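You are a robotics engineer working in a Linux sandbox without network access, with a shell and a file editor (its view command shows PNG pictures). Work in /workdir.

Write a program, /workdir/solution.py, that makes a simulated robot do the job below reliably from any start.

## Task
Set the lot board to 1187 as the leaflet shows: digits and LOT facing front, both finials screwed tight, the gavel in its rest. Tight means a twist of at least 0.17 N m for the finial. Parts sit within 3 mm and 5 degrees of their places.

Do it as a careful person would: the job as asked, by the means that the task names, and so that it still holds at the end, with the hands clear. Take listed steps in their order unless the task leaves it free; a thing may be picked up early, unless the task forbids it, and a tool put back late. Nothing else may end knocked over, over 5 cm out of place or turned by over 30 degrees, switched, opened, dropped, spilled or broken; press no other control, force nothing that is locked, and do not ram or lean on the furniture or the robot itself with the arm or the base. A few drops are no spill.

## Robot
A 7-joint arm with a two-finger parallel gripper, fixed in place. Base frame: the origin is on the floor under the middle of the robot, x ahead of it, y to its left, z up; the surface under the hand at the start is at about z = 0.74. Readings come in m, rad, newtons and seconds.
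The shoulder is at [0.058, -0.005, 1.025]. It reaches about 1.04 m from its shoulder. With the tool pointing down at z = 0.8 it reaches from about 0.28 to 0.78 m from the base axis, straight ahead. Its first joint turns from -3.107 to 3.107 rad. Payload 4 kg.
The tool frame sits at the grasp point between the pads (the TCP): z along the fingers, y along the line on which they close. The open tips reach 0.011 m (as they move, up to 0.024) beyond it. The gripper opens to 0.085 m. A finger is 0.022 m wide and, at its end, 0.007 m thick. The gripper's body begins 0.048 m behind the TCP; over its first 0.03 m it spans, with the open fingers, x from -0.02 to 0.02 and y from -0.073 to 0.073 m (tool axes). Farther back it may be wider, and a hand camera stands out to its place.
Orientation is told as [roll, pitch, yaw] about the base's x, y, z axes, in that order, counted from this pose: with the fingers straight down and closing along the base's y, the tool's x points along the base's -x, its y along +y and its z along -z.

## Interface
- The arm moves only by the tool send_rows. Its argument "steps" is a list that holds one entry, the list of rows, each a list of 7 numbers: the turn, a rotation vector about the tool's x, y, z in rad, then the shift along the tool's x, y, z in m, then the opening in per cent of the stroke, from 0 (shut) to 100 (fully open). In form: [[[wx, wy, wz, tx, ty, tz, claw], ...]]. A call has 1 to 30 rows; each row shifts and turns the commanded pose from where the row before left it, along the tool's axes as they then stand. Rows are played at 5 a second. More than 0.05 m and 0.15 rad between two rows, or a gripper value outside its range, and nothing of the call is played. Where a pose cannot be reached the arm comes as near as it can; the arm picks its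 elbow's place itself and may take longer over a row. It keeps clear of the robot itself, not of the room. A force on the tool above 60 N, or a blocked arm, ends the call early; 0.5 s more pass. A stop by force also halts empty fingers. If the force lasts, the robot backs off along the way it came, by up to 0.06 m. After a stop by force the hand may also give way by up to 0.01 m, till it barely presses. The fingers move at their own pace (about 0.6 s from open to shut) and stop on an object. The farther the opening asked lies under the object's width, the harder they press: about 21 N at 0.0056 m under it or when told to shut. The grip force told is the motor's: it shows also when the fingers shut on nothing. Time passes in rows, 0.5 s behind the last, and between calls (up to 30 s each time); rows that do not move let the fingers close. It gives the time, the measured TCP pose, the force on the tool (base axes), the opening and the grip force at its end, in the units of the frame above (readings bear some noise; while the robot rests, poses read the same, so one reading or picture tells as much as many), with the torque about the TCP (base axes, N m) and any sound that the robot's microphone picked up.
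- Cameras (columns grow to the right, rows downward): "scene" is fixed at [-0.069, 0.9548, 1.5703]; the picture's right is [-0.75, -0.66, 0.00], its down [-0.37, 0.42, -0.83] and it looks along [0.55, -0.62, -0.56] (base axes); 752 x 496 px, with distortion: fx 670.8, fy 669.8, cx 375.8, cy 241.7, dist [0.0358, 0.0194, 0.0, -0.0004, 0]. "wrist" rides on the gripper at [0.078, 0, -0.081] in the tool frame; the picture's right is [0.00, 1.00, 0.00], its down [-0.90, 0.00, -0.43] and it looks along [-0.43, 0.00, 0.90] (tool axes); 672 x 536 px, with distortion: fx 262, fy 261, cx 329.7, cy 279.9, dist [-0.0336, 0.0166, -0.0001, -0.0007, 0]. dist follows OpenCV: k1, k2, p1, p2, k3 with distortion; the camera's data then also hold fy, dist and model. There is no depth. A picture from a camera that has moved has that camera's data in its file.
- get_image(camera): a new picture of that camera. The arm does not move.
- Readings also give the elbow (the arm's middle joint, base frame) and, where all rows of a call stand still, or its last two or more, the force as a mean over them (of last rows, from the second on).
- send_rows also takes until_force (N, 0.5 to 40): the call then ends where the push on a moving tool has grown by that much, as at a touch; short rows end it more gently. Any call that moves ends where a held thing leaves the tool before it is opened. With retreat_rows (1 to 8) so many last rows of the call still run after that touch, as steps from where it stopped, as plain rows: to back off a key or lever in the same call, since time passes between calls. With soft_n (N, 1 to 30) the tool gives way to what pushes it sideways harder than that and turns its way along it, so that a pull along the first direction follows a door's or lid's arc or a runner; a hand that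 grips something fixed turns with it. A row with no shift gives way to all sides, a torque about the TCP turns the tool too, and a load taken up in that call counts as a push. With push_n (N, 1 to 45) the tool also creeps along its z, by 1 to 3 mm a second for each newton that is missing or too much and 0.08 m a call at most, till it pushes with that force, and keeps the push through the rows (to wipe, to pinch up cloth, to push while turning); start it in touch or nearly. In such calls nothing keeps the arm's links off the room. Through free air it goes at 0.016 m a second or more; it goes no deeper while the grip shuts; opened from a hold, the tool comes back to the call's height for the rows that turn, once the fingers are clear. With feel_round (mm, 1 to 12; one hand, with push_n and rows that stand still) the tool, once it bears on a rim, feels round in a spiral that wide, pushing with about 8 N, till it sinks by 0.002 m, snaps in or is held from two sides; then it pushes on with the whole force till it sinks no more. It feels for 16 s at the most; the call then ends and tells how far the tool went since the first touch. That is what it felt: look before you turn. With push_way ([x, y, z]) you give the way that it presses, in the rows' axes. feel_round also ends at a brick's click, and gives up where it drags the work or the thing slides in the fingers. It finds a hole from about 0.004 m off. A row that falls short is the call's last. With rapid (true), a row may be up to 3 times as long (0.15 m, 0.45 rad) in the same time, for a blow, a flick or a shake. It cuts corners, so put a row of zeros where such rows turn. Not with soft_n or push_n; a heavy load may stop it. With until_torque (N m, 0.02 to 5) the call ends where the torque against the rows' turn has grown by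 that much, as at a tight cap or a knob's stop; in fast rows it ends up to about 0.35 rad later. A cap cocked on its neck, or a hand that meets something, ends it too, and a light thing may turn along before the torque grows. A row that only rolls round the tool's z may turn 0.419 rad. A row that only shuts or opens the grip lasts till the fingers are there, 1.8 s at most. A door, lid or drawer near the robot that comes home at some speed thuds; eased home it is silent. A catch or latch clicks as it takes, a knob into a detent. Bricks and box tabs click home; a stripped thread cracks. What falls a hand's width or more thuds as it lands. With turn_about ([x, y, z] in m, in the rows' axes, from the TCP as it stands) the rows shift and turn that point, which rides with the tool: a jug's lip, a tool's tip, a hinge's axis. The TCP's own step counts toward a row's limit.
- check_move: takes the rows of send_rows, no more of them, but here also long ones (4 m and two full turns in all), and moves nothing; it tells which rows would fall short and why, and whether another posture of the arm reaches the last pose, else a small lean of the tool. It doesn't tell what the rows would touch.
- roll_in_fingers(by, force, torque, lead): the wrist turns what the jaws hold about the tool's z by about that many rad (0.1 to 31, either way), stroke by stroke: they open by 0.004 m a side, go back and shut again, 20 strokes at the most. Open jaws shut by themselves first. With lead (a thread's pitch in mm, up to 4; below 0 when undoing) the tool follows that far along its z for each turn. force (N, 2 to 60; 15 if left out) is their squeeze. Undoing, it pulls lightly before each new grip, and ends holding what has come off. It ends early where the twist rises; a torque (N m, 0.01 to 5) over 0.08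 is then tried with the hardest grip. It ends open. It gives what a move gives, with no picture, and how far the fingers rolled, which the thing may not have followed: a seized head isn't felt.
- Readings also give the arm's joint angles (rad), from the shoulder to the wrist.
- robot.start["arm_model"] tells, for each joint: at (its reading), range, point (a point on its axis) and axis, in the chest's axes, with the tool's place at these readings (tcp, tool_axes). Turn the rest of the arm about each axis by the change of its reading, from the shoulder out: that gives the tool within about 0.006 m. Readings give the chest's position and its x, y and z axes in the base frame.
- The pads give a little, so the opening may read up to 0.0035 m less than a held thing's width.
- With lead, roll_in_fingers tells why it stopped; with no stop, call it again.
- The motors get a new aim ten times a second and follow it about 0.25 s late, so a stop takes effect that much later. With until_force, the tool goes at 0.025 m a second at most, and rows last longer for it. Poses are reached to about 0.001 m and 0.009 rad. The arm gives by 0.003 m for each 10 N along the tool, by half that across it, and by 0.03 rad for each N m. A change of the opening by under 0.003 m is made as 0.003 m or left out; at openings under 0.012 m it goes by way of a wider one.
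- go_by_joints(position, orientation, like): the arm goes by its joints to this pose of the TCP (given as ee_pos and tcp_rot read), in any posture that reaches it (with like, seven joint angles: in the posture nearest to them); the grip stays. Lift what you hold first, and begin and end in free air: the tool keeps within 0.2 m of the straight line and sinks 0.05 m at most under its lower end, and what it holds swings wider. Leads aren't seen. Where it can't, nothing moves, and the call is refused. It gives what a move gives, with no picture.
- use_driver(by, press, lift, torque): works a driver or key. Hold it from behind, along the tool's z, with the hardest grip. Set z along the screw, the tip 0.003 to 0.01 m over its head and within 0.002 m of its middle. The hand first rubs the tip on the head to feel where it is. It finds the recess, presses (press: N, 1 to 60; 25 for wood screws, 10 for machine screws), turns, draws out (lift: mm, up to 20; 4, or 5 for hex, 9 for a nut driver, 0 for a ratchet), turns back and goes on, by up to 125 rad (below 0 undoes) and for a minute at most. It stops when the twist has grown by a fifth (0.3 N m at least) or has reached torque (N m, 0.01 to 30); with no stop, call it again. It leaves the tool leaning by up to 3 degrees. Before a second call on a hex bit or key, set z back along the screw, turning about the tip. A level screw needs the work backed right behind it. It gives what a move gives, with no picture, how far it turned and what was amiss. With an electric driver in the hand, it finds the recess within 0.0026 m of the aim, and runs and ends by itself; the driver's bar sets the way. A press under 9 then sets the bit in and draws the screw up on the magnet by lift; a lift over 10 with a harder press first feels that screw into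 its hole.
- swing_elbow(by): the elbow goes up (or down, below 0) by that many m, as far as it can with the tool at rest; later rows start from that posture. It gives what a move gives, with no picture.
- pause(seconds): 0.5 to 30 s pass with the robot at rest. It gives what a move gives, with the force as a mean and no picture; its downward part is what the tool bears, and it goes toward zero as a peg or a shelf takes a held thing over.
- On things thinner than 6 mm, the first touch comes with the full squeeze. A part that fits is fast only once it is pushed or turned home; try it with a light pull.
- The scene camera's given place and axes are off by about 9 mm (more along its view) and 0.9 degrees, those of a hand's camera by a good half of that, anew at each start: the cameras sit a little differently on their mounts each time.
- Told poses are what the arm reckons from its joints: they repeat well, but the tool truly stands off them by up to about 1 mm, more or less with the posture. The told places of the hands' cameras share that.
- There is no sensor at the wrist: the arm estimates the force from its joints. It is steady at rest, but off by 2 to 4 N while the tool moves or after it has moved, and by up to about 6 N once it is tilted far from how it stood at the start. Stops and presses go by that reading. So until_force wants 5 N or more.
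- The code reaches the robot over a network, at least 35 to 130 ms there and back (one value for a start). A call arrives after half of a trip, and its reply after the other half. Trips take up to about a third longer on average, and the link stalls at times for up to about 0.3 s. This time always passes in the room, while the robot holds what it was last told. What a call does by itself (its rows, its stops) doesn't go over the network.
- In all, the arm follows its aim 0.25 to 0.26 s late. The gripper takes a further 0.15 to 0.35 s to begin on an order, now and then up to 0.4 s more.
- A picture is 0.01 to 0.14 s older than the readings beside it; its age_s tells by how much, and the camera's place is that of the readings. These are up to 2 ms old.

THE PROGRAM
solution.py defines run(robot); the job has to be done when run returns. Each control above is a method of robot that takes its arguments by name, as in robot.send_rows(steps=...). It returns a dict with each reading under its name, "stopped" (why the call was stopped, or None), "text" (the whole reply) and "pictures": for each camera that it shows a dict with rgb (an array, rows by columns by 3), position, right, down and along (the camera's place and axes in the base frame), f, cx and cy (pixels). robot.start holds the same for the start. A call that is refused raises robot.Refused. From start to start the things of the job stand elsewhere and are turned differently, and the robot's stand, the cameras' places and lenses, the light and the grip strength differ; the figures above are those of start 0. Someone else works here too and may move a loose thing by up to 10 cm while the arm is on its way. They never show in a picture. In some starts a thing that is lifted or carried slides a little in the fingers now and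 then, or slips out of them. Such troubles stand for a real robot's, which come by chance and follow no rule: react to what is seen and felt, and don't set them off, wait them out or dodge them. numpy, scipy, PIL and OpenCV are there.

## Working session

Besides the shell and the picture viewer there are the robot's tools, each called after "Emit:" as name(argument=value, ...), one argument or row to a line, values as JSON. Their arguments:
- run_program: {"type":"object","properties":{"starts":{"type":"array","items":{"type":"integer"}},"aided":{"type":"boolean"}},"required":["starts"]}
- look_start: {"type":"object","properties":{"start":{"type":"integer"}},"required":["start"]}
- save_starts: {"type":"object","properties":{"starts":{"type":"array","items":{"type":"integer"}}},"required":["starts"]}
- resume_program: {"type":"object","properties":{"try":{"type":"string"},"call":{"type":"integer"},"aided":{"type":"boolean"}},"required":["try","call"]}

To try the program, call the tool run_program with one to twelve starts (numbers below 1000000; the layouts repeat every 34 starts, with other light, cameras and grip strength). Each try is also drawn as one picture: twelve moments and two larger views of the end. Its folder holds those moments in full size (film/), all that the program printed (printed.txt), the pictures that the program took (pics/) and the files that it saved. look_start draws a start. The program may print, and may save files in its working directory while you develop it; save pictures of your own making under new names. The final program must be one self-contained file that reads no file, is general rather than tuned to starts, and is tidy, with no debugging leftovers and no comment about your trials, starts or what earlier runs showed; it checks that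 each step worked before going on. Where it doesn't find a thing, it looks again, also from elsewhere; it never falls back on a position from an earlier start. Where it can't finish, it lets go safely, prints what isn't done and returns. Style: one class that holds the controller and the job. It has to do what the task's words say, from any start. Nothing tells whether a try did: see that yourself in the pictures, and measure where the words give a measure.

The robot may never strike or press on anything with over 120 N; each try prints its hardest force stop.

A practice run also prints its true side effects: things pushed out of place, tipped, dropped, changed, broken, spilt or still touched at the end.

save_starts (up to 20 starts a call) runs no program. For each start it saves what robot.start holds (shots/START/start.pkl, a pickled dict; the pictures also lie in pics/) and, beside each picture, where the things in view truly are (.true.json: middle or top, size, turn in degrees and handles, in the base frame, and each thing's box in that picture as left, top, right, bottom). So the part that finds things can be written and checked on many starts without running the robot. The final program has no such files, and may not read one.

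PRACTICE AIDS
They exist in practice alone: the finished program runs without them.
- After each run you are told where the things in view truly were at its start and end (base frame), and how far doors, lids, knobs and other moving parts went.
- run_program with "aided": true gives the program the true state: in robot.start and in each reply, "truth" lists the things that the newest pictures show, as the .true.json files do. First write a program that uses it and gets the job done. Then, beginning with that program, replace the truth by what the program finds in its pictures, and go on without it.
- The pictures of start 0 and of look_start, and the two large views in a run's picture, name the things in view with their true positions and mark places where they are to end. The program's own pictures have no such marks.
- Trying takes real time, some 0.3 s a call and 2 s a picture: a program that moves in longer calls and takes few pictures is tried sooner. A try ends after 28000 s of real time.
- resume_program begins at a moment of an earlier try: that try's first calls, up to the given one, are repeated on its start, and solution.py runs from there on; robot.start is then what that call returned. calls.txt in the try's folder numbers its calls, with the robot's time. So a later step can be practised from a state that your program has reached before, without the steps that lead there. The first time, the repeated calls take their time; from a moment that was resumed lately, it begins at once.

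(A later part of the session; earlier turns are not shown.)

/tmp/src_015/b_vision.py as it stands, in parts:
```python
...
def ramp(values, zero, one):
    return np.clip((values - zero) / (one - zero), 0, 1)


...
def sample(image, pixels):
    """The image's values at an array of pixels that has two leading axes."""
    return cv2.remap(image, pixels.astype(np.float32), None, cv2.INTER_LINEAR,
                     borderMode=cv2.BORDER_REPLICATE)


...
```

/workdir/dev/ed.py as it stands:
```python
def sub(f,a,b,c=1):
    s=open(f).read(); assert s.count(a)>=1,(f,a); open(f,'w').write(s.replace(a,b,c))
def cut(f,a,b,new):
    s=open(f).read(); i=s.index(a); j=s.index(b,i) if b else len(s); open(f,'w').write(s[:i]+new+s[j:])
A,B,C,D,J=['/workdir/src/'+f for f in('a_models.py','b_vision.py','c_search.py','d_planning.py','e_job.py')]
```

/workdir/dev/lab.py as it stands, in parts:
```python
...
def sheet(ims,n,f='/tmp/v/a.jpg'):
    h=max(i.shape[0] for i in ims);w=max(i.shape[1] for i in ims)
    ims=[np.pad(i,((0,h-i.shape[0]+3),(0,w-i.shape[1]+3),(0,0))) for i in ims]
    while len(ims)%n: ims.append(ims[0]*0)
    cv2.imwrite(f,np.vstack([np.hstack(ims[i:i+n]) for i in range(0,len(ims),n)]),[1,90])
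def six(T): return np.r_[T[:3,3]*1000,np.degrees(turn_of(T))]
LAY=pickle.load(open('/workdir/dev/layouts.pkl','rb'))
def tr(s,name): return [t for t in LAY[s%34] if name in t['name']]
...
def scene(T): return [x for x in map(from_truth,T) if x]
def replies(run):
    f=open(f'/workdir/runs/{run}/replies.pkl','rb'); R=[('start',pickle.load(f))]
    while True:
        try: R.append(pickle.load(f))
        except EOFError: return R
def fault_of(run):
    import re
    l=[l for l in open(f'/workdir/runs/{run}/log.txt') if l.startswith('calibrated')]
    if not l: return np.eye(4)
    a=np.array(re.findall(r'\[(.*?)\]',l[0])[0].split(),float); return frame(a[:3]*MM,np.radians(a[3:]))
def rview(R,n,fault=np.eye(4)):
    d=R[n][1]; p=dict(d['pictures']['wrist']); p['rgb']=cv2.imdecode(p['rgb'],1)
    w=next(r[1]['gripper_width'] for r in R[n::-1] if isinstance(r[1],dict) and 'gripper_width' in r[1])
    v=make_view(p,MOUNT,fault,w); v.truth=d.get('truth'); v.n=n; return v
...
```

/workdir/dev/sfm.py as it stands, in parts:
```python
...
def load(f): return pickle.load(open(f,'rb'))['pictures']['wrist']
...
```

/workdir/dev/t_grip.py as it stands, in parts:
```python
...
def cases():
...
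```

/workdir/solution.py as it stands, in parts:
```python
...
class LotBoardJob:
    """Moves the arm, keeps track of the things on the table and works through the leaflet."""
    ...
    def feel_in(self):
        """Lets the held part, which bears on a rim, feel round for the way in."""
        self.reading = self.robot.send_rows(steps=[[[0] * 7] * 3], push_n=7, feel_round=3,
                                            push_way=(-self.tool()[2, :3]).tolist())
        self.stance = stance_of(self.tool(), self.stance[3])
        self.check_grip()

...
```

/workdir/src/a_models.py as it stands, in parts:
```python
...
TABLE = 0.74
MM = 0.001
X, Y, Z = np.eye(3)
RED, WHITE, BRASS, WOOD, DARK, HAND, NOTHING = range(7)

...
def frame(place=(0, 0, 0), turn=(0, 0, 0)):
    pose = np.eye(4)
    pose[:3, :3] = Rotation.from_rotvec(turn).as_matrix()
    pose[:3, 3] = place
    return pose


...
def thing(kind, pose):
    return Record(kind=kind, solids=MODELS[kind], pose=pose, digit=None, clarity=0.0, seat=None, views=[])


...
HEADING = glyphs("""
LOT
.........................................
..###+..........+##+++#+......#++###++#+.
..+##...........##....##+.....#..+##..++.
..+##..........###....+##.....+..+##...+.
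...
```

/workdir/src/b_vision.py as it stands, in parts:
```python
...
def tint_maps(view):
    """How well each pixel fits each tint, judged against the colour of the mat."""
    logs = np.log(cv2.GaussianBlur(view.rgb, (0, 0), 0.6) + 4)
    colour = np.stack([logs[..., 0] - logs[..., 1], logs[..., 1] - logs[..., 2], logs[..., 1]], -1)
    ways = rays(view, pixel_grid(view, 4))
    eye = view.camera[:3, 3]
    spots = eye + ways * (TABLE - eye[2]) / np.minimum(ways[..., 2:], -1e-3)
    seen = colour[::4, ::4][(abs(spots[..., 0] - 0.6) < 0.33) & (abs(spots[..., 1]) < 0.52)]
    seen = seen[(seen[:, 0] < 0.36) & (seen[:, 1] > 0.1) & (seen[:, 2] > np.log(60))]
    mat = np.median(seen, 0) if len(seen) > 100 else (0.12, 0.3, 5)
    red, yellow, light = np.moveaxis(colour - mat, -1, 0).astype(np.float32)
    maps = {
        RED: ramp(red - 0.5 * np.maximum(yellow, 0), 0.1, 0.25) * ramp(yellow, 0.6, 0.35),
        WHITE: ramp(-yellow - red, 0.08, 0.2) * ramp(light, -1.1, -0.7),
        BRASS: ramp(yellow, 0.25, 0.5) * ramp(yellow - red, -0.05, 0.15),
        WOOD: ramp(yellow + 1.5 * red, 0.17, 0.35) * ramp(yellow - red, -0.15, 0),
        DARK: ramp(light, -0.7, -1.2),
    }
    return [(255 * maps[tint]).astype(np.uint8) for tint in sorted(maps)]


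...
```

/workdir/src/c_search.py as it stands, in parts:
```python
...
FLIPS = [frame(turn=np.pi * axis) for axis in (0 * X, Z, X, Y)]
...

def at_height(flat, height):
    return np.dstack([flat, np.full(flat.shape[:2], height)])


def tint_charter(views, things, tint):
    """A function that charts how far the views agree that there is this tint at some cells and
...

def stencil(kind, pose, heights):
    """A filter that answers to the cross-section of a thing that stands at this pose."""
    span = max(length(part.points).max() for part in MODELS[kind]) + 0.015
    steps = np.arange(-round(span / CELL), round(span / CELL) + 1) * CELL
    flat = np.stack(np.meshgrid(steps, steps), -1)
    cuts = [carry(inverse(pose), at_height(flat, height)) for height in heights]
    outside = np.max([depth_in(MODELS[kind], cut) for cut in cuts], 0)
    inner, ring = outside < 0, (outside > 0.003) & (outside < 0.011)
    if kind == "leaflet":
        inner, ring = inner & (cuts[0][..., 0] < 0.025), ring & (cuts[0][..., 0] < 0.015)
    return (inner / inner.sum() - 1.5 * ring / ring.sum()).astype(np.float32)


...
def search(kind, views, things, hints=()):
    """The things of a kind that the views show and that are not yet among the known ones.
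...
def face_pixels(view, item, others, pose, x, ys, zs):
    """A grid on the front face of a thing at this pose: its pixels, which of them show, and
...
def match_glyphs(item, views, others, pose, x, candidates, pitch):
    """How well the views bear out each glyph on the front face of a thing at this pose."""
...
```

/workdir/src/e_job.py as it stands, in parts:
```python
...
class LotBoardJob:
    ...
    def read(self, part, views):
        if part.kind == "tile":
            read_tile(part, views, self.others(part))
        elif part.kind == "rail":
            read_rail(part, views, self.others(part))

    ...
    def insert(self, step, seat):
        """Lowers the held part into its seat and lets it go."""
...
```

```bash
cd /workdir && cat > /tmp/t.py <<'EOF'
import re,glob
import collections
st=collections.defaultdict(list)
for r in sorted(glob.glob('/workdir/runs/01[456]_*')+glob.glob('/workdir/runs/02[35]_*')):
    L=open(r+'/log.txt').read().split('\n'); kind=None; seat=False; blk=[]
    def flush():
        if kind and seat and any('grip #' in l for l in blk):
            t='\n'.join(blk); f=re.findall(r'first touch: (\[.*?\]) \| stopped in row \d+: ([^;|]{0,22})',t)
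            st[kind].append(len(f))
            if f: 
                g=re.search(r'grip #(\d+) ([\d.]+) (\[.*?\]) d (\[.*?\]) (.*)',t); b=re.search(r'refit_board.*?(ERR \[.*?\])',t)
                print(r[-11:],kind,plan,'#'+g[1],g[2],g[4],g[5],'board',b and b[1],f,re.findall('SETBACK.*',t)[:1])
    for l in L:
        if l.startswith('  plan'):
            flush(); blk=[]; kind=next(k for k in('tile','rail','finial','gavel') if k in l); seat='to seat' in l; plan=re.search(r'grasp (\[.*?\])',l)[1]+' yaw '+l.split('[')[-1].split()[3]
        else: blk.append(l)
    flush()
for k,v in st.items(): print(k,len(v),collections.Counter(v))
EOF
python3 /tmp/t.py
```

```text
/014_start0 tile [ 0. -3. 32.] yaw -1.57 #71 0.85 [-0.1  0.1 -0.3 -0.  -0.   0. ] ERR [ 0.4  0.2 -0.9] yaw -90.0 tilt 0 board ERR [ 0.4 -0.  -0.2] [('[-0.0017, -0.0002, 0.0001]', 'it sank and bears agai')] []
/014_start0 tile [ 0.  0. 31.] yaw -1.57 #117 0.75 [-0.   0.2  0.1 -0.1  0.   0. ] ERR [-0.4 -0.4  0.1] yaw -90.0 tilt 0 board ERR [-0.1 -0.2 -0. ] [('[0.0003, 0.0001, -0.035]', 'it sank and bears agai')] []
014_start10 tile [ 0.  0. 31.] yaw -1.57 #72 0.86 [ 0.6 -0.1  0.2 -0.1 -0.  -0.2] ERR [ 1.   0.1 -0.5] yaw -90.0 tilt 0 board ERR [1.2 0.3 0. ] [('[-0.0005, 0.0001, -0.0352]', 'it sank and bears agai')] []
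014_start10 rail [  0. -30.  16.] yaw -1.57 #140 0.97 [ 0.8  0.   1.3  0.1  0.2 -0. ] ERR [1.4 0.2 1.1] yaw -90.0 tilt 0 board ERR [ 0.7  0.9 -0.1] [('[0.0003, -0.0011, -0.03]', 'it sank and bears agai')] []
014_start10 finial [ 0.  0. 19.] yaw -1.57 #163 0.52 [0.2 0.4 0.1 1.9 0.  0. ] ERR [ 0.2 -0.5 -0. ] yaw -74.0 tilt 0 board ERR [ 1.1  0.4 -0.3] [('[-0.0014, 0.0003, -0.005]', 'it sank and bears agai')] []
014_start21 tile [ 0.  0. 31.] yaw -1.57 #69 0.65 [ 0.   0.3  1.  -0.1  0.1 -0. ] ERR [0.6 0.7 0.2] yaw -90.0 tilt 0 board ERR [ 0.4 -0.2  0.2] [('[-0.0001, 0.0013, 0.0002]', 'it sank and bears agai')] []
014_start22 finial [ 0.  0. 19.] yaw -1.57 #309 0.83 [-0.2  0.1  0.5 -0.  -0.  -0. ] ERR [-0.9  1.3  1.1] yaw 84.0 tilt 0 board ERR [-0.4  1.1  0.6] [('[-0.0004, -0.0018, -0.0047]', 'it sank and bears agai')] []
014_start28 tile [ 0.  0. 31.] yaw -1.57 #46 0.69 [ 0.4  0.   0.6 -0.1  0.  -0.1] ERR [-0.5  1.7  0.1] yaw -90.0 tilt 0 board ERR [ 0.2  1.  -0.1] [('[-0.0015, -0.001, 0.0003]', 'it sank and bears agai')] []
014_start28 rail [  0. 120.  15.] yaw -4.71 #140 0.29 [-0.1  0.1 -3.6  0.1 -0.   0.1] ERR [ 8.9 -0.  13.5] yaw -94.0 tilt 8 board ERR [ 0.2  1.4 -0.3] [('[-0.0008, 0.0004, -0.0244]', 'it sank and bears agai')] ['SETBACK #151 in inspect the header rail is not in its seat']
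/014_start4 rail [  0. -30.  16.] yaw -4.71 #128 0.94 [ 0.3  0.   0.4 -0.   0.1  0.1] ERR [0.2 0.4 0.8] yaw -90.0 tilt 0 board ERR [ 0.3 -0.3  0. ] [('[0.0005, 0.0009, -0.0301]', 'it sank and bears agai')] []
/014_start4 finial [ 0.  0. 19.] yaw -1.57 #151 0.74 [ 0.2 -0.2  2.1 -0.   0.   0. ] ERR [0.1 0.4 1.4] yaw -55.0 tilt 0 board ERR [-0.3 -0.  -0.3] [('[-0.0002, -0.0002, -0.0006]', 'it sank and bears agai')] []
/014_start6 tile [ 0.  0. 31.] yaw -1.57 #46 0.63 [ 0.   0.2  0.8 -0.1 -0.1 -0. ] ERR [0.7 0.6 0.4] yaw -90.0 tilt 0 board ERR [ 0.4  0.9 -0.1] [('[-0.0001, -0.0003, -0.0355]', 'it sank and bears agai')] []
/014_start6 tile [ 0.  0. 31.] yaw -1.57 #71 0.82 [ 0.5  0.1  0.1 -0.   0.  -0.2] ERR [-0.1  0.7  0.5] yaw -90.0 tilt 0 board ERR [0.5 0.5 0. ] [('[-0.0013, -0.0004, 0.0002]', 'it sank and bears agai')] []
/014_start6 finial [ 0.  0. 19.] yaw -1.57 #204 0.86 [-0.3 -0.1  0.4 -0.  -0.  -0. ] ERR [-0.3  0.4  0.3] yaw -134.0 tilt 0 board ERR [0.7 0.8 0.1] [('[-0.0003, -0.0004, -0.0006]', 'it sank and bears agai')] []
/014_start8 tile [ 0. -3. 32.] yaw -1.57 #91 0.83 [ 0.2  0.3 -7.1 -0.1 -0.  -0.1] ERR [-1.  0.  0.] yaw -90.0 tilt 0 board ERR [-1.1 -0.4 -0.1] [('[0.0003, 0.0009, -0.0351]', 'it sank and bears agai')] []
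015_start11 tile [ 0.  0. 31.] yaw -1.57 #45 0.80 [ 0.3 -1.8 -1.4  0.6  0.1 -1.5] ERR [-1.1 -1.8 -1.2] yaw -90.0 tilt 0 board ERR [ 0.3  0.2 -0.1] [('[-0.0007, -0.0008, -0.0354]', 'it sank and bears agai')] []
015_start11 finial [ 0. -1. 21.] yaw -1.57 #188 0.57 [ -0.3   0.8  -2.2 -11.8  -0.1   0.2] ERR [-0.3 -2.8 -2.5] yaw -156.0 tilt 0 board ERR [1.  0.1 0.2] [('[-0.0012, -0.0011, -0.0041]', 'it sank and bears agai')] []
015_start13 finial [ 0.  0. 19.] yaw -1.57 #202 0.79 [ 0.3  0.1  0.2  0.   0.  -0. ] ERR [-0.5 -0.3  0.4] yaw -96.0 tilt 0 board ERR [ 0.2 -0.  -0. ] [('[-0.0003, -0.0007, -0.0005]', 'it sank and bears agai')] []
015_start13 finial [ 0.  0. 19.] yaw -1.57 #256 0.89 [-0.2 -0.1  0.3 -0.  -0.   0. ] ERR [-0.1 -0.9  1.1] yaw 86.0 tilt 0 board ERR [0.3 0.1 0.4] [('[-0.0007, -0.0002, -0.0038]', 'it sank and bears agai')] []
015_start15 tile [ 0.  0. 31.] yaw -1.57 #94 0.88 [ 0.   0.2  0.4 -0.1 -0.  -0. ] ERR [-0.6  0.9  0.3] yaw -90.0 tilt 0 board ERR [ 0.   0.4 -0. ] [('[-0.0006, -0.0001, 0.0002]', 'it sank and bears agai')] []
015_start15 rail [ 0. 30. 16.] yaw -1.57 #138 0.99 [ 0.1  0.   0.4  0.1  0.  -0.1] ERR [-0.2  0.9 -0.2] yaw -90.0 tilt 0 board ERR [ 0.4  1.4 -0.1] [('[-0.0005, -0.0013, -0.0299]', 'it sank and bears agai')] []
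015_start15 finial [ 0.  0. 19.] yaw -1.57 #247 0.80 [ 0.4 -0.2  0.6  0.   0.  -0. ] ERR [-0.5  0.5 -0.2] yaw 60.0 tilt 1 board ERR [-0.1  1.  -0.3] [('[-0.0007, -0.0005, -0.0039]', 'it sank and bears agai')] []
015_start16 tile [ 0.  0. 31.] yaw -1.57 #47 0.77 [ 0.3  0.   0.5 -0.1 -0.1 -0.1] ERR [-0.5  0.1  0.3] yaw -90.0 tilt 0 board ERR [-0.6  0.6  0.2] [('[-0.0014, -0.0014, 0.0004]', 'it sank and bears agai')] []
015_start17 rail [  0. -30.  16.] yaw -1.57 #135 1.00 [0.2 0.  0.1 0.  0.  0.1] ERR [ 0.1 -0.5 -0.1] yaw -90.0 tilt 0 board ERR [-0.4  0.9  0.1] [('[0.0011, -0.0017, -0.03]', 'it sank and bears agai')] []
/015_start2 tile [ 0.  0. 31.] yaw -1.57 #112 0.86 [ 0.2 -2.8 -0.4  0.7  0.  -0.9] ERR [-1.1 -1.  -1.2] yaw -90.0 tilt 0 board ERR [-0.3  0.6 -0.2] [('[-0.0007, -0.0013, -0.0359]', 'it sank and bears agai')] []
/015_start2 rail [  0. -30.  16.] yaw -4.71 #135 1.00 [-0.2 -0.   0.4 -0.1 -0.  -0.1] ERR [ 0.1 -0.   0.5] yaw -90.0 tilt 0 board ERR [-0.4  0.8 -0. ] [('[0.0003, -0.0005, -0.0237]', 'it sank and bears agai')] []
/015_start5 tile [ 0.  0. 31.] yaw -1.57 #66 0.88 [ 0.1 -0.1 -4.8 -2.9  0.  -0.7] ERR [ 0.8 -0.6  0.2] yaw -90.0 tilt 2 board ERR [ 0.9 -0.5 -0.1] [('[-0.0003, -0.0003, -0.0339]', 'it sank and bears agai')] []
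/015_start5 tile [ 0.  0. 31.] yaw -1.57 #92 0.89 [ 0.4 -1.1  0.2 -0.9  0.1 -2.1] ERR [-0.2 -1.7 -0.6] yaw -90.0 tilt 0 board ERR [ 0.9 -0.5  0. ] [('[-0.0009, -0.0004, -0.0366]', 'it sank and bears agai')] []
/015_start5 rail [  0. -30.  16.] yaw -4.71 #136 0.67 [ 0.3 -1.1 -4.8 -0.2  0.   0.2] ERR [ 0.4 -1.6 -2.2] yaw -90.0 tilt 2 board ERR [ 0.6 -0.8 -0.2] [('[-0.0008, 0.0012, -0.0285]', 'it sank and bears agai')] []
/015_start7 tile [ 0.  0. 31.] yaw -1.57 #100 0.88 [-0.1  0.1 -6.1 -0.  -0.   0. ] ERR [-1.1  0.7  0.2] yaw -90.0 tilt 0 board ERR [-1.7  0.4  0.2] [('[-0.0014, -0.0007, 0.0002]', 'it sank and bears agai')] []
/015_start9 finial [ 0.  0. 19.] yaw -1.57 #241 0.90 [ 0.1 -0.   0.6  0.   0.   0. ] ERR [-0.3 -0.6 -0. ] yaw 49.0 tilt 1 board ERR [-0.3 -0.3 -0.2] [('[-0.0004, -0.0003, -0.0005]', 'it sank and bears agai')] []
016_start12 tile [ 0.  0. 31.] yaw -1.57 #195 0.69 [ 0.4 -0.2 -0.5 -0.5 -0.1 -2.4] ERR [-0.4 -1.2 -0.5] yaw -90.0 tilt 0 board ERR [ 0.7 -0.   0.6] [('[-0.0019, 0.0002, -0.0364]', 'it sank and bears agai')] []
016_start12 finial [ 0.  0. 19.] yaw -1.57 #262 0.69 [ 0.2  0.1 -0.2 -0.   0.  -0. ] ERR [ 0.4 -0.1 -0.1] yaw -119.0 tilt 0 board ERR [0.5 0.5 0.1] [('[-0.0002, -0.0005, -0.0039]', 'it sank and bears agai')] []
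/023_start0 rail [  0. -30.  16.] yaw -1.57 #138 0.71 [-0.7  0.  -0.7  0.  -0.1 -0.1] ERR [ 0.2  0.7 -0.8] yaw -90.0 tilt 0 board ERR [-0.3  0.  -0. ] [('[0.0001, 0.0001, -0.026]', 'it sank and bears agai')] []
/023_start1 tile [ 0. -5. 32.] yaw -1.57 #99 0.85 [-0.4 -0.  -0.5 -0.2 -0.2  2.2] ERR [-0.2  0.  -0.4] yaw -90.0 tilt 0 board ERR [-1.  -0.3 -0. ] [('[0.0003, -0.0005, -0.0354]', 'it sank and bears agai')] []
023_start23 tile [ 0.  0. 31.] yaw -1.57 #104 0.89 [ 0.4 -0.3  0.8 -0.   0.  -0.1] ERR [ 1.2  1.5 -0.2] yaw -90.0 tilt 0 board ERR [ 1.3  1.3 -0.2] [('[-0.0017, -0.0012, 0.0004]', 'it sank and bears agai')] []
023_start23 rail [  0. -30.  16.] yaw -1.57 #176 0.98 [ 0.3  0.  -0.   0.   0.1  0.1] ERR [1.5 0.3 0.2] yaw -90.0 tilt 0 board ERR [ 1.4  1.8 -0.2] [('[-0.0001, -0.0012, -0.0302]', 'it sank and bears agai')] []
023_start23 finial [ 0.  0. 19.] yaw -1.57 #276 0.52 [ 0.2  0.2 -0.5 -0.   0.  -0. ] ERR [ 0.5  0.5 -0.6] yaw 96.0 tilt 1 board ERR [1.6 1.3 0.1] [('[-0.0011, 0.0001, -0.0043]', 'it sank and bears agai')] []
023_start24 rail [ 0. 30. 16.] yaw -1.57 #134 0.82 [ 0.   0.3  0.1  0.  -0.  -0.1] ERR [ 0.5 -0.5  1.3] yaw -90.0 tilt 0 board ERR [ 0.5 -0.4  0.6] [('[0.0, -0.0004, -0.0287]', 'it sank and bears agai')] []
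023_start24 finial [ 0.  0. 19.] yaw -1.57 #157 0.79 [-0.2  0.2  0.8 -0.  -0.   0. ] ERR [ 0.1 -0.8  0.6] yaw -120.0 tilt 0 board ERR [ 0.8 -0.1  0.4] [('[-0.0004, -0.0008, -0.004]', 'it sank and bears agai')] []
023_start24 finial [ 0.  0. 19.] yaw -1.57 #189 0.78 [-0.4  0.1  0.1 -0.  -0.1  0. ] ERR [-0.1 -1.4  0.2] yaw -69.0 tilt 0 board ERR [ 0.7 -0.7  0.6] [('[-0.0006, -0.0001, -0.0036]', 'it sank and bears agai')] []
023_start26 tile [ 0.  0. 31.] yaw -1.57 #46 0.63 [ 0.3  3.4  3.1  1.7 -0.  -1.5] ERR [-0.   3.7  2.1] yaw -90.0 tilt 0 board ERR [ 0.8  0.8 -0.1] [('[-0.0008, 0.0004, -0.0355]', 'it sank and bears agai')] []
023_start26 tile [ 0.  0. 31.] yaw -1.57 #117 0.68 [ 0.5 -0.5  0.1 -0.5 -0.1 -2.9] ERR [-0.8  0.1 -0. ] yaw -90.0 tilt 0 board ERR [ 0.8  0.1 -0.2] [('[-0.0024, -0.0005, -0.037]', 'it sank and bears agai')] []
023_start26 finial [ 0.  0. 19.] yaw -1.57 #186 0.60 [-0.2 -0.1 -0.  -0.  -0.   0. ] ERR [-0.6  0.5 -0.2] yaw 91.0 tilt 0 board ERR [ 0.9  0.2 -0.1] [('[-0.0012, 0.0007, -0.0044]', 'it sank and bears agai')] []
023_start26 finial [ 0.  0. 19.] yaw -1.57 #218 0.87 [ 0.3 -0.1  0.3  0.   0.  -0. ] ERR [1.  0.9 1. ] yaw -82.0 tilt 0 board ERR [1.1 0.6 0.2] [('[-0.0014, -0.0002, -0.0046]', 'it sank and bears agai')] []
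023_start27 rail [  0. -30.  16.] yaw -1.57 #140 0.98 [-0.8  0.  -0.6 -0.  -0.2 -0.5] ERR [-1.  -0.5 -0.7] yaw -90.0 tilt 0 board ERR [-1.3  1.2  0.1] [('[0.0005, 0.0001, -0.0249]', 'it sank and bears agai')] []
023_start27 finial [ 0.  0. 19.] yaw -1.57 #163 0.75 [ 0.1 -0.2  0.7  0.   0.   0. ] ERR [-1.3 -0.7  0.5] yaw -57.0 tilt 0 board ERR [-1.2  1.1 -0.3] [('[-0.0001, 0.0, -0.0007]', 'it sank and bears agai')] []
023_start29 rail [ 0. 30. 16.] yaw -4.71 #137 1.00 [ 0.6  0.   0.3 -0.   0.1 -0.1] ERR [ 0.8 -0.3  0.8] yaw -90.0 tilt 0 board ERR [ 1.  -0.7 -0.4] [('[-0.0012, 0.0007, -0.011]', 'it sank and bears agai'), ('[-0.0002, 0.0013, -0.0413]', 'it sank and bears agai')] []
/023_start3 tile [ 0.  0. 31.] yaw -1.57 #112 0.83 [-0.3 -1.4 -0.5 -0.5 -0.1  1.9] ERR [ 1.1 -0.7 -1. ] yaw -90.0 tilt 0 board ERR [ 0.1  0.2 -0.1] [('[-0.0007, -0.0002, -0.0353]', 'it sank and bears agai')] []
023_start30 tile [ 0.  0. 31.] yaw -1.57 #47 0.72 [-0.1  0.2 -6.4 -0.  -0.1  0.1] ERR [-1.3 -0.   0.9] yaw -90.0 tilt 3 board ERR [-1.8 -0.3  0.1] [('[0.0003, 0.0006, -0.032]', 'it sank and bears agai')] []
023_start31 tile [ 0.  0. 31.] yaw -1.57 #159 0.86 [-0.5 -0.   0.5 -0.  -0.1  0.2] ERR [0.7 0.1 0.4] yaw -90.0 tilt 0 board ERR [ 0.1 -0.2  0.1] [('[-0.0007, 0.0, -0.035]', 'it sank and bears agai')] []
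023_start31 finial [ 0.  0. 19.] yaw -1.57 #280 0.86 [-0.2 -0.1  0.4  0.  -0.   0. ] ERR [ 0.5 -0.2  0.2] yaw -99.0 tilt 0 board ERR [0.4 0.3 0.6] [('[-0.0004, -0.0005, -0.004]', 'it sank and bears agai')] []
025_start10 rail [ 0. 30. 16.] yaw -4.71 #210 1.00 [-0.7 -0.  -0.1  0.  -0.1  0.1] ERR [0.  0.8 0.1] yaw 90.0 tilt 180 board ERR [ 1.  -0.1 -0.4] [('[-0.0011, -0.0001, -0.0299]', 'it sank and bears agai')] []
025_start10 finial [ 0.  0. 19.] yaw -1.57 #292 0.83 [-1.1  0.8 -1.3 -0.   0.  -0. ] ERR [ 0.6 -1.2 -0.8] yaw -83.0 tilt 0 board ERR [ 1.   0.  -0.1] [('[-0.0003, -0.0008, -0.0041]', 'it sank and bears agai')] []
025_start19 gavel [ -5. -48.  16.] yaw -4.71 #410 0.85 [-2.3  2.2  7.9  0.1 -0.  -0.1] ERR [-2.3  3.8  5.9] yaw -90.0 tilt 178 board ERR [-1.5  0.8  0.6] [('[-0.0003, 0.0046, -0.0003]', 'it sank and bears agai')] []
/025_start2 rail [  0. -30.  16.] yaw -4.71 #172 1.01 [ 0.5 -0.1  0.1 -0.   0.  -0.1] ERR [0.3 0.  0.2] yaw -90.0 tilt 1 board ERR [-0.4  1.   0.1] [('[0.0011, -0.0015, -0.03]', 'it sank and bears agai')] []
025_start21 tile [ 0.  0. 31.] yaw -1.57 #90 0.93 [ 0.1 -0.9  0.4 -0.9  0.  -0.4] ERR [ 0.4 -0.5  0.1] yaw -90.0 tilt 0 board ERR [ 0.1  0.3 -0. ] [('[-0.0004, -0.0006, -0.035]', 'it sank and bears agai')] []
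025_start21 rail [ 0. 30. 16.] yaw -1.57 #169 0.99 [ 0.6  0.   0.   0.   0.  -0.1] ERR [ 0.5 -0.2 -0.2] yaw -90.0 tilt 0 board ERR [ 0.6  0.4 -0.1] [('[-0.0007, -0.0006, -0.0204]', 'it sank and bears agai')] []
025_start21 finial [ 0.  0. 19.] yaw -1.57 #273 0.86 [-0.2  0.2  0.6  0.1 -0.1  0. ] ERR [ 0.4 -0.3  0.8] yaw 34.0 tilt 0 board ERR [0.6 0.1 0. ] [('[-0.0011, -0.0002, -0.0043]', 'it sank and bears agai')] []
025_start21 finial [ 0. -1. 21.] yaw -1.57 #296 0.93 [-1.1 -0.2  0.4 -0.  -0.1  0. ] ERR [-0.  -0.2  0.6] yaw -130.0 tilt 0 board ERR [ 0.3 -0.1  0.1] [('[-0.0004, -0.0001, -0.0008]', 'it sank and bears agai')] []
025_start28 finial [ 0.  0. 19.] yaw -1.57 #614 0.85 [-0.2 -0.2  0.3  0.  -0.  -0. ] ERR [0.1 1.3 0.9] yaw -115.0 tilt 0 board ERR [ 0.3  1.4 -0. ] [('[-0.0011, -0.0001, -0.0006]', 'it sank and bears agai')] []
025_start33 tile [ 0.  0. 31.] yaw -1.57 #108 0.91 [-0.5 -0.2 -0.   0.1 -0.   0.1] ERR [ 0.4  1.6 -0.5] yaw -90.0 tilt 1 board ERR [-0.   1.6 -0.1] [('[0.0, 0.0005, -0.0339]', 'it sank and bears agai')] []
/025_start4 tile [ 0.  0. 31.] yaw -1.57 #142 0.70 [ 0.4 -0.1  0.4 -0.1 -0.  -0.1] ERR [ 0.3 -0.3 -0. ] yaw -90.0 tilt 0 board ERR [-0.1 -0.5  0.4] [('[-0.0004, 0.0013, 0.0003]', 'it sank and bears agai')] []
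/025_start4 rail [ 0. 30. 16.] yaw -4.71 #229 0.98 [-0.3  0.   0.1  0.  -0.   0.1] ERR [0.1 1.1 0.2] yaw -90.0 tilt 0 board ERR [ 0.9 -0.3  0.2] [('[-0.0032, 0.0034, -0.0143]', 'it sank and bears agai')] ['SETBACK #234 in move the part slipped out of the fingers']
/025_start6 rail [  0. -30.  16.] yaw -4.71 #204 1.00 [-0.3  0.   0.1 -0.1 -0.  -0.1] ERR [-0.6  0.1 -0.2] yaw -90.0 tilt 0 board ERR [ 0.   0.3 -0.1] [('[-0.0004, -0.0003, -0.03]', 'it sank and bears agai')] []
/025_start6 finial [ 0.  0. 19.] yaw -1.57 #286 0.80 [ 0.7  0.1  0.5  0.   0.  -0. ] ERR [0.  0.5 0.1] yaw -123.0 tilt 0 board ERR [ 0.4  0.7 -0.3] [('[-0.0003, -0.0002, -0.0005]', 'it sank and bears agai')] []
/025_start8 tile [ 0.  0. 31.] yaw -1.57 #181 0.88 [-0.6  0.1  0.3 -0.1  0.   0.1] ERR [-0.3  0.1 -0.1] yaw -90.0 tilt 0 board ERR [-1.  -0.3 -0.1] [('[0.0002, 0.0002, -0.035]', 'it sank and bears agai')] []
/025_start8 rail [  0. -30.  16.] yaw -4.71 #360 0.96 [ 0.7  0.1  0.1 -0.1  0.1  0. ] ERR [-0.7 -0.   0.2] yaw -90.0 tilt 0 board ERR [-1.3 -0.1  0. ] [('[0.001, -0.0002, -0.0259]', 'it sank and bears agai')] []
/025_start8 finial [ 0.  0. 19.] yaw -1.57 #421 0.77 [-1.7  0.3 -0.8 -0.  -0.  -0. ] ERR [-1.2  0.5  2.1] yaw -108.0 tilt 1 board ERR [-1.2 -0.2 -0.1] [('[0.0003, 0.0001, -0.0005]', 'it sank and bears agai')] []
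tile 180 Counter({0: 153, 1: 27})
rail 46 Counter({0: 28, 1: 17, 2: 1})
finial 86 Counter({0: 63, 1: 23})
gavel 41 Counter({0: 40, 1: 1})
```

```bash
cd /workdir && cat > dev/x_feel.py <<'EOF'


def run(robot):
    job = LotBoardJob(robot); job.opening = 0
    def show(tag):
        r = job.reading
        print(tag, np.round(r["ee_pos"], 4), r["tcp_rot"], r["ft_force"], r["moment"], r["gripper_width"], [l for l in r["text"].split("\n") if l.startswith(("the tool went", "stopped"))])
    show("start")
    for k in range(3):
        job.feel_in(); show(k)
        if job.reading["ee_pos"][2] < 0.872: break
EOF
cat src/*.py dev/x_feel.py > solution.py; sed -n 228,238p runs/025_start4/calls.txt | cut -c1-150
```

```text
228 386.6 s send_rows
229 386.7 s get_image
230 388.2 s send_rows
231 388.9 s send_rows
232 390.8 s send_rows
233 399.6 s send_rows
234 401.8 s send_rows
235 403.4 s send_rows
236 404.8 s swing_elbow
237 410.2 s send_rows
238 410.3 s get_image
```

Emit:
resume_program(
  try="025_start4",
  call=233,
  aided=true,
)

```text
start 4: the program ran to its end; ended at 407 s after 1 calls; force stops 0; side effects: lb header is still touched; picture: runs/026_start4/film.png
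truly, at the start (base frame, m): number one tile middle [0.478, 0.327, 0.783], turned -101.0 degrees; number one tile middle [0.614, 0.346, 0.783], turned -84.0 degrees; number eight tile middle [0.6, 0.469, 0.783], turned -84.0 degrees; number seven tile middle [0.49, 0.388, 0.783], turned -101.0 degrees; header rail middle [0.444, 0.084, 0.755], turned 121.0 degrees; gavel middle [0.529, -0.174, 0.753], turned -59.0 degrees; finial middle [0.757, -0.092, 0.756], turned -54.0 degrees; finial middle [0.766, -0.154, 0.752], turned 50.0 degrees; number four tile middle [0.467, 0.266, 0.783], turned -101.0 degrees; tile holder middle [0.478, 0.327, 0.751], turned -101.0 degrees; number three tile middle [0.607, 0.407, 0.783], turned -84.0 degrees; lot board middle [0.63, 0.1, 0.808], turned -90.0 degrees; tile holder middle [0.607, 0.407, 0.751], turned -84.0 degrees
truly, at the end (base frame, m): number one tile middle [0.67, 0.178, 0.799], turned -90.0 degrees; number one tile middle [0.67, 0.126, 0.799], turned -90.0 degrees; number eight tile middle [0.67, 0.074, 0.799], turned -90.0 degrees; number seven tile middle [0.67, 0.022, 0.799], turned -90.0 degrees; header rail middle [0.67, 0.1, 0.85], turned -90.0 degrees; gavel middle [0.529, -0.174, 0.753], turned -59.0 degrees; finial middle [0.757, -0.092, 0.756], turned -54.0 degrees; finial middle [0.766, -0.154, 0.752], turned 50.0 degrees; lot board middle [0.63, 0.1, 0.808], turned -90.0 degrees; leaflet middle [0.89, 0.196, 0.873], turned -97.0 degrees; number four tile middle [0.467, 0.266, 0.783], turned -101.0 degrees; number three tile middle [0.607, 0.408, 0.783], turned -84.0 degrees; tile holder middle [0.478, 0.327, 0.751], turned -101.0 degrees; tile holder middle [0.607, 0.408, 0.751], turned -84.0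 degrees
start [0.6687 0.132  0.8925] [-0.014, 0.047, 1.558] [1.8, -0.7, -0.3] [-0.22, 0.17, 0.04] 0.0258 ['the tool went since the first touch: [-0.0032, 0.0034, -0.0143]', 'stopped in row 3: it sank and bears again, or is held from two sides; the commanded pose is now the measured one']
0 [0.6699 0.1317 0.8648] [0.0, 0.035, 1.576] [3.1, -0.3, 0.4] [-0.07, 0.49, 0.02] 0.0258 ['the tool went since the first touch: [0.0012, -0.0002, -0.0275]', 'stopped in row 3: it sank and bears again, or is held from two sides; the commanded pose is now the measured one']
```

```bash
cd /workdir && cat > dev/t_lot.py <<'EOF'
import sys,re; sys.path.insert(0,'/workdir/dev')
from lab import *
ims=[]; cases=[]
for r in sorted(glob.glob('/workdir/runs/02[35]_*')):
    run=r.split('/')[-1]; L=open(r+'/log.txt').read()
    ms=re.findall(r'ERR \[.*?\] yaw (\S+) tilt (\d+)\n  studied #(\d+) rail None (\S+) \[(.*?)\]',L)
    if not ms: continue
    R=replies(run); F=fault_of(run)
    for yaw,tilt,n,cl,p in ms:
        if 30<int(tilt)<150: continue
        n=int(n); a=np.array(p.split(),float); pose=frame(a[:3]*MM,np.radians(a[3:]))
        idx=[k for k in range(n,n-12,-1) if R[k][0]=='get_image'][:2]
        V=[rview(R,k,F) for k in idx]; cases.append((run,n,int(tilt),pose,V))
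pickle.dump([(a,b,c,d,[Record(**{**v.__dict__,'hand':Record(pose=v.hand.pose,solids=v.hand.solids)}) for v in V]) for a,b,c,d,V in cases],open('/tmp/lot.pkl','wb'))
for run,n,tilt,pose,V in cases:
    if pose[2,2]<0: pose=pose@FLIPS[2]
    rail=thing('rail',pose); oth=[t for t in scene(V[0].truth) if t.kind in('board','leaflet')]
    sc=[max(match_glyphs(rail,V,oth,p@frame(Y*al*MM),-14,HEADING,1.5)['LOT'] for al in range(-3,4)) for p in (pose,pose@FLIPS[2])]
    w=[face_pixels(v,rail,oth,pose,-14,np.linspace(-30,30,9),np.linspace(-8,8,5))[2] for v in V]
    print(run,n,tilt,np.round(sc,2),np.round(w,1))
    if tilt>150 or sc[0]<.6:
        v=V[int(np.argmax(w))]; px=face_pixels(v,rail,oth,pose,-14,np.arange(50,-50,-.25),np.arange(17,-17,-.25))[0]
        im=sample(v.rgb,px).astype(np.uint8)[...,::-1].copy(); cv2.putText(im,'%s %d'%(run,n),(3,14),0,.5,(0,255,0)); ims.append(im)
sheet(ims,3)
EOF
rm -f /tmp/v/a.jpg; python3 dev/t_lot.py
```

```text
023_start0 128 0 [0.81 0.47] [ 5.5 11.4]
023_start1 133 0 [0.88 0.5 ] [ 0.  12.3]
023_start20 125 0 [0.81 0.4 ] [ 0.  10.9]
023_start23 166 0 [0.78 0.38] [ 0.  11.3]
023_start24 124 0 [0.86 0.5 ] [ 0.  12.4]
023_start25 129 0 [0.88 0.49] [ 0.  13.5]
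023_start26 132 0 [0.84 0.49] [ 6.5 13.7]
023_start27 130 0 [0.89 0.51] [ 0.  14.3]
023_start29 127 0 [0. 0.] [0. 0.]
023_start3 125 0 [0.82 0.48] [ 5.5 11.8]
023_start3 154 0 [0.81 0.5 ] [ 5.3 11.9]
023_start30 129 0 [0.86 0.45] [ 0. 13.]
023_start31 172 0 [0.86 0.51] [ 5.7 12.2]
025_start10 164 0 [0.88 0.51] [ 0. 12.]
025_start10 199 180 [0.55 0.55] [ 0.  12.2]
025_start13 163 0 [0.83 0.48] [ 5.3 12.7]
025_start17 200 0 [0.77 0.45] [ 6.9 14.6]
025_start17 234 0 [0.89 0.51] [ 0.  14.9]
025_start19 204 0 [0.86 0.53] [ 5.7 12.2]
025_start19 239 0 [0.85 0.55] [ 6.1 12.6]
025_start2 162 0 [0. 0.] [0. 0.]
025_start21 125 0 [0.78 0.44] [ 7.8 16.2]
025_start21 159 0 [0.65 0.4 ] [ 7.9 16.5]
025_start28 144 0 [0.84 0.44] [ 0.  10.6]
025_start28 179 0 [0.84 0.44] [ 0.  10.7]
025_start28 216 11 [0.72 0.36] [0.  6.7]
025_start28 431 0 [0.81 0.46] [ 0.  10.6]
025_start33 165 0 [0.85 0.5 ] [ 0.  10.8]
025_start33 199 0 [0.84 0.49] [ 0.  10.9]
025_start4 153 0 [0.87 0.5 ] [ 0.  14.1]
025_start4 188 0 [0.87 0.48] [ 0.  13.7]
025_start4 217 0 [0.83 0.49] [ 6.4 13.5]
025_start4 277 5 [0.82 0.51] [ 0.  13.4]
025_start4 369 6 [0.85 0.55] [ 0.  14.2]
025_start6 159 0 [0.84 0.46] [ 0.  13.2]
025_start6 193 0 [0.79 0.43] [ 0.  13.2]
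025_start8 194 0 [0.86 0.47] [ 0.  11.8]
025_start8 349 0 [0.82 0.41] [ 0.  11.9]
```

View /tmp/v/a.jpg

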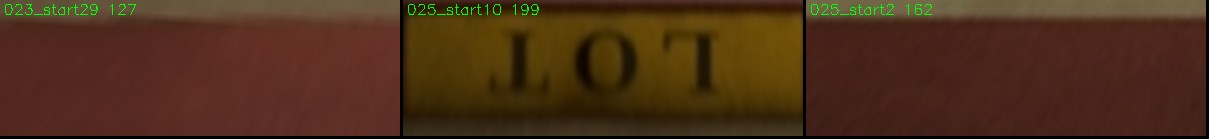

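```bash
cd /workdir && cat > /tmp/t.py <<'EOF'
import sys,re; sys.path.insert(0,'/workdir/dev')
from lab import *
C=pickle.load(open('/tmp/lot.pkl','rb'))
for run,n,tilt,pose,V in C[::3]+[c for c in C if c[2]>150]:
    if pose[2,2]<0: pose=pose@FLIPS[2]
    rail=thing('rail',pose); oth=[t for t in scene(V[0].truth) if t.kind in('board','leaflet')]
    sc=[[max(match_glyphs(rail,V,oth,p@frame((0,al*MM,dz*MM)),-13,HEADING,1.5)['LOT'] for al in range(-3,4)) for dz in (-3.5,-2.5,-1.5,-.5,.5)] for p in (pose,pose@FLIPS[2])]
    print(run,n,tilt,*np.round(sc,2))
EOF
python3 /tmp/t.py
```

```text
023_start0 128 0 [0.79 0.84 0.81 0.72 0.62] [0.3  0.34 0.42 0.5  0.56]
023_start23 166 0 [0.64 0.74 0.83 0.87 0.82] [0.39 0.48 0.54 0.53 0.49]
023_start26 132 0 [0.76 0.82 0.8  0.7  0.61] [0.3  0.34 0.42 0.51 0.56]
023_start3 125 0 [0.74 0.8  0.78 0.7  0.61] [0.32 0.36 0.43 0.5  0.54]
023_start31 172 0 [0.75 0.8  0.8  0.73 0.63] [0.32 0.35 0.43 0.5  0.52]
025_start13 163 0 [0.68 0.74 0.78 0.73 0.61] [0.32 0.36 0.42 0.49 0.49]
025_start19 204 0 [0.77 0.81 0.79 0.71 0.62] [0.34 0.37 0.43 0.49 0.53]
025_start21 125 0 [0.76 0.85 0.86 0.78 0.7 ] [0.33 0.39 0.48 0.56 0.58]
025_start28 179 0 [0.75 0.82 0.84 0.79 0.7 ] [0.33 0.39 0.45 0.5  0.51]
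025_start33 165 0 [0.78 0.85 0.83 0.73 0.64] [0.3  0.35 0.42 0.5  0.54]
025_start4 188 0 [0.75 0.84 0.88 0.85 0.76] [0.38 0.45 0.52 0.56 0.55]
025_start4 369 6 [0.74 0.84 0.86 0.8  0.71] [0.36 0.41 0.5  0.58 0.6 ]
025_start8 194 0 [0.73 0.82 0.87 0.84 0.75] [0.37 0.44 0.51 0.56 0.54]
025_start10 199 180 [0.46 0.52 0.56 0.56 0.52] [0.51 0.61 0.7  0.72 0.67]
```

```bash
cd /workdir && python3 - <<'EOF'
import sys; sys.path.insert(0,'dev')
from ed import *
sub(A,"RED, WHITE, BRASS, WOOD, DARK, HAND, NOTHING = range(7)","RED, WHITE, BRASS, WOOD, DARK, MAT, HAND, NOTHING = range(8)")
sub(B,"        DARK: ramp(light, -0.7, -1.2),\n","        DARK: ramp(light, -0.7, -1.2),\n        MAT: ramp(abs(yellow + red), 0.2, 0.1) * ramp(light, -1.2, -0.7),\n")
sub(C,'''def stencil(kind''','''def find_mat(views):
    """The near right and the far left corner of the mat."""
    cells = grid((0.1, -0.85), (1.25, 0.95), 0.01)
    labels = ndimage.label(ndimage.binary_opening(tint_charter(views, [], MAT)(cells, TABLE) > 0.2, iterations=2))[0]
    if not labels.any():
        return None
    on_mat = cells[labels == np.bincount(labels[labels > 0]).argmax()]
    return np.percentile(on_mat, (0.5, 99.5), axis=0)


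def stencil(kind''')
sub(C,'''def at_height(''','''def grid(low, high, step):
    return np.stack(np.meshgrid(*(np.arange(a, b, step) for a, b in zip(low, high))), -1)


def at_height(''')
EOF
cat > dev/t_mat.py <<'EOF'
import sys; sys.path.insert(0,'/workdir/dev')
from lab import *
for r in sorted(glob.glob('/workdir/runs/02[35]_*')+glob.glob('/workdir/runs/015_*')):
    run=r.split('/')[-1]; R=replies(run); V=[rview(R,n) for n in [n for n in range(1,40) if R[n][0]=='get_image'][:9]]
    b=np.array(next(t for v in V for t in v.truth if 'board' in t['name'])['centre'][:2]); t=time.time()
    print(run,b,((find_mat(V)-b)*1000).round().ravel(),round(time.time()-t,1))
EOF
python3 dev/t_mat.py
```

```text
015_start11 [0.53 0.05] [-330. -600.  420.  574.] 0.1
015_start12 [0.53 0.15] [-330. -600.  420.  560.] 0.1
015_start13 [0.58 0.05] [-330. -610.  430.  580.] 0.1
015_start14 [0.53 0.1 ] [-330. -600.  420.  560.] 0.1
015_start15 [0.53 0.05] [-330. -600.  423.  610.] 0.1
015_start16 [0.58 0.1 ] [-340. -610.  430.  570.] 0.1
015_start17 [0.58 0.05] [-340. -610.  430.  580.] 0.1
015_start18 [0.63 0.1 ] [-330. -600.  430.  590.] 0.1
015_start2 [0.53 0.05] [-340. -590.  420.  580.] 0.1
015_start5 [0.58 0.  ] [-330. -600.  420.  570.] 0.1
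015_start7 [0.58 0.05] [-330. -610.  430.  630.] 0.1
015_start9 [0.63 0.05] [-330. -590.  420.  570.] 0.1
023_start0 [0.58 0.15] [-330. -590.  410.  570.] 0.1
023_start1 [0.58 0.05] [-340. -590.  420.  580.] 0.1
023_start20 [0.53 0.15] [-330. -600.  420.  570.] 0.1
023_start23 [0.53 0.1 ] [-330. -590.  420.  570.] 0.1
023_start24 [0.53 0.05] [-330. -600.  420.  570.] 0.1
023_start25 [0.53 0.05] [-350. -590.  430.  580.] 0.1
023_start26 [0.53 0.05] [-328. -600.  440.  590.] 0.1
023_start27 [0.58 0.05] [-330. -610.  440.  590.] 0.1
023_start29 [0.53 0.05] [-330. -600.  430.  580.] 0.1
023_start3 [0.53 0.1 ] [-320. -600.  430.  650.] 0.1
023_start30 [0.58 0.05] [-350. -610.  420.  570.] 0.1
023_start31 [0.63 0.1 ] [-330. -600.  430.  580.] 0.1
025_start10 [0.58 0.1 ] [-330. -610.  420.  570.] 0.1
025_start13 [0.58 0.05] [-330. -610.  430.  580.] 0.1
025_start17 [0.58 0.05] [-340. -610.  430.  580.] 0.1
025_start19 [0.63 0.  ] [-340. -590.  410.  580.] 0.1
025_start2 [0.53 0.05] [-340. -590.  420.  580.] 0.1
025_start21 [0.63 0.05] [-340. -610.  440.  590.] 0.1
025_start28 [0.53 0.05] [-330. -590.  410.  560.] 0.1
025_start32 [0.53 0.2 ] [-320. -610.  430.  650.] 0.1
025_start33 [0.53 0.1 ] [-330. -590.  410.  570.] 0.1
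025_start4 [0.63 0.1 ] [-340. -610.  440.  580.] 0.1
025_start6 [0.53 0.1 ] [-330. -600.  430.  580.] 0.1
025_start8 [0.53 0.05] [-330. -600.  420.  570.] 0.1
```

```bash
cd /workdir && python3 - <<'EOF'
import sys; sys.path.insert(0,'dev')
from ed import *
cut(C,"def find_mat(views):","def stencil(kind",'''def find_mat(views):
    """The near right and the far left corner of the mat, if it shows."""
    cells = grid((0.1, -0.85), (1.25, 0.95), 0.01)
    shows = tint_charter(views, [], MAT)(cells, TABLE) > 0.2
    cells = cells[shows.sum(1) > 25][:, shows.sum(0) > 25]
    return np.array([cells[0, 0], cells[-1, -1]]) if cells.size else None


''')
EOF
python3 dev/t_mat.py | awk '{printf "%s; ", $0} NR%2==0{print ""}'
```

```text
015_start11 [0.53 0.05] [-330. -600.  420.  570.] 0.1; 015_start12 [0.53 0.15] [-330. -600.  420.  560.] 0.1; 
015_start13 [0.58 0.05] [-330. -610.  440.  580.] 0.1; 015_start14 [0.53 0.1 ] [-330. -600.  420.  560.] 0.1; 
015_start15 [0.53 0.05] [-330. -600.  430.  580.] 0.1; 015_start16 [0.58 0.1 ] [-340. -610.  430.  570.] 0.1; 
015_start17 [0.58 0.05] [-340. -610.  430.  580.] 0.1; 015_start18 [0.63 0.1 ] [-330. -600.  440.  590.] 0.1; 
015_start2 [0.53 0.05] [-340. -600.  430.  580.] 0.1; 015_start5 [0.58 0.  ] [-330. -600.  430.  570.] 0.1; 
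015_start7 [0.58 0.05] [-330. -610.  430.  570.] 0.1; 015_start9 [0.63 0.05] [-330. -600.  420.  570.] 0.1; 
023_start0 [0.58 0.15] [-330. -590.  420.  570.] 0.1; 023_start1 [0.58 0.05] [-340. -590.  420.  580.] 0.1; 
023_start20 [0.53 0.15] [-330. -600.  420.  570.] 0.1; 023_start23 [0.53 0.1 ] [-330. -600.  420.  570.] 0.1; 
023_start24 [0.53 0.05] [-330. -600.  430.  570.] 0.1; 023_start25 [0.53 0.05] [-350. -590.  430.  580.] 0.1; 
023_start26 [0.53 0.05] [-330. -610.  440.  590.] 0.1; 023_start27 [0.58 0.05] [-330. -610.  440.  590.] 0.1; 
023_start29 [0.53 0.05] [-330. -600.  430.  580.] 0.1; 023_start3 [0.53 0.1 ] [-330. -600.  430.  570.] 0.1; 
023_start30 [0.58 0.05] [-350. -610.  430.  570.] 0.1; 023_start31 [0.63 0.1 ] [-330. -600.  430.  580.] 0.1; 
025_start10 [0.58 0.1 ] [-330. -610.  430.  570.] 0.1; 025_start13 [0.58 0.05] [-330. -610.  440.  580.] 0.1; 
025_start17 [0.58 0.05] [-340. -610.  430.  580.] 0.1; 025_start19 [0.63 0.  ] [-340. -590.  420.  580.] 0.1; 
025_start2 [0.53 0.05] [-340. -600.  430.  580.] 0.1; 025_start21 [0.63 0.05] [-340. -610.  440.  590.] 0.1; 
025_start28 [0.53 0.05] [-330. -590.  410.  560.] 0.1; 025_start32 [0.53 0.2 ] [-320. -610.  430.  570.] 0.1; 
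025_start33 [0.53 0.1 ] [-330. -590.  420.  570.] 0.1; 025_start4 [0.63 0.1 ] [-340. -610.  440.  580.] 0.1; 
025_start6 [0.53 0.1 ] [-330. -600.  430.  580.] 0.1; 025_start8 [0.53 0.05] [-330. -600.  420.  570.] 0.1; 
```

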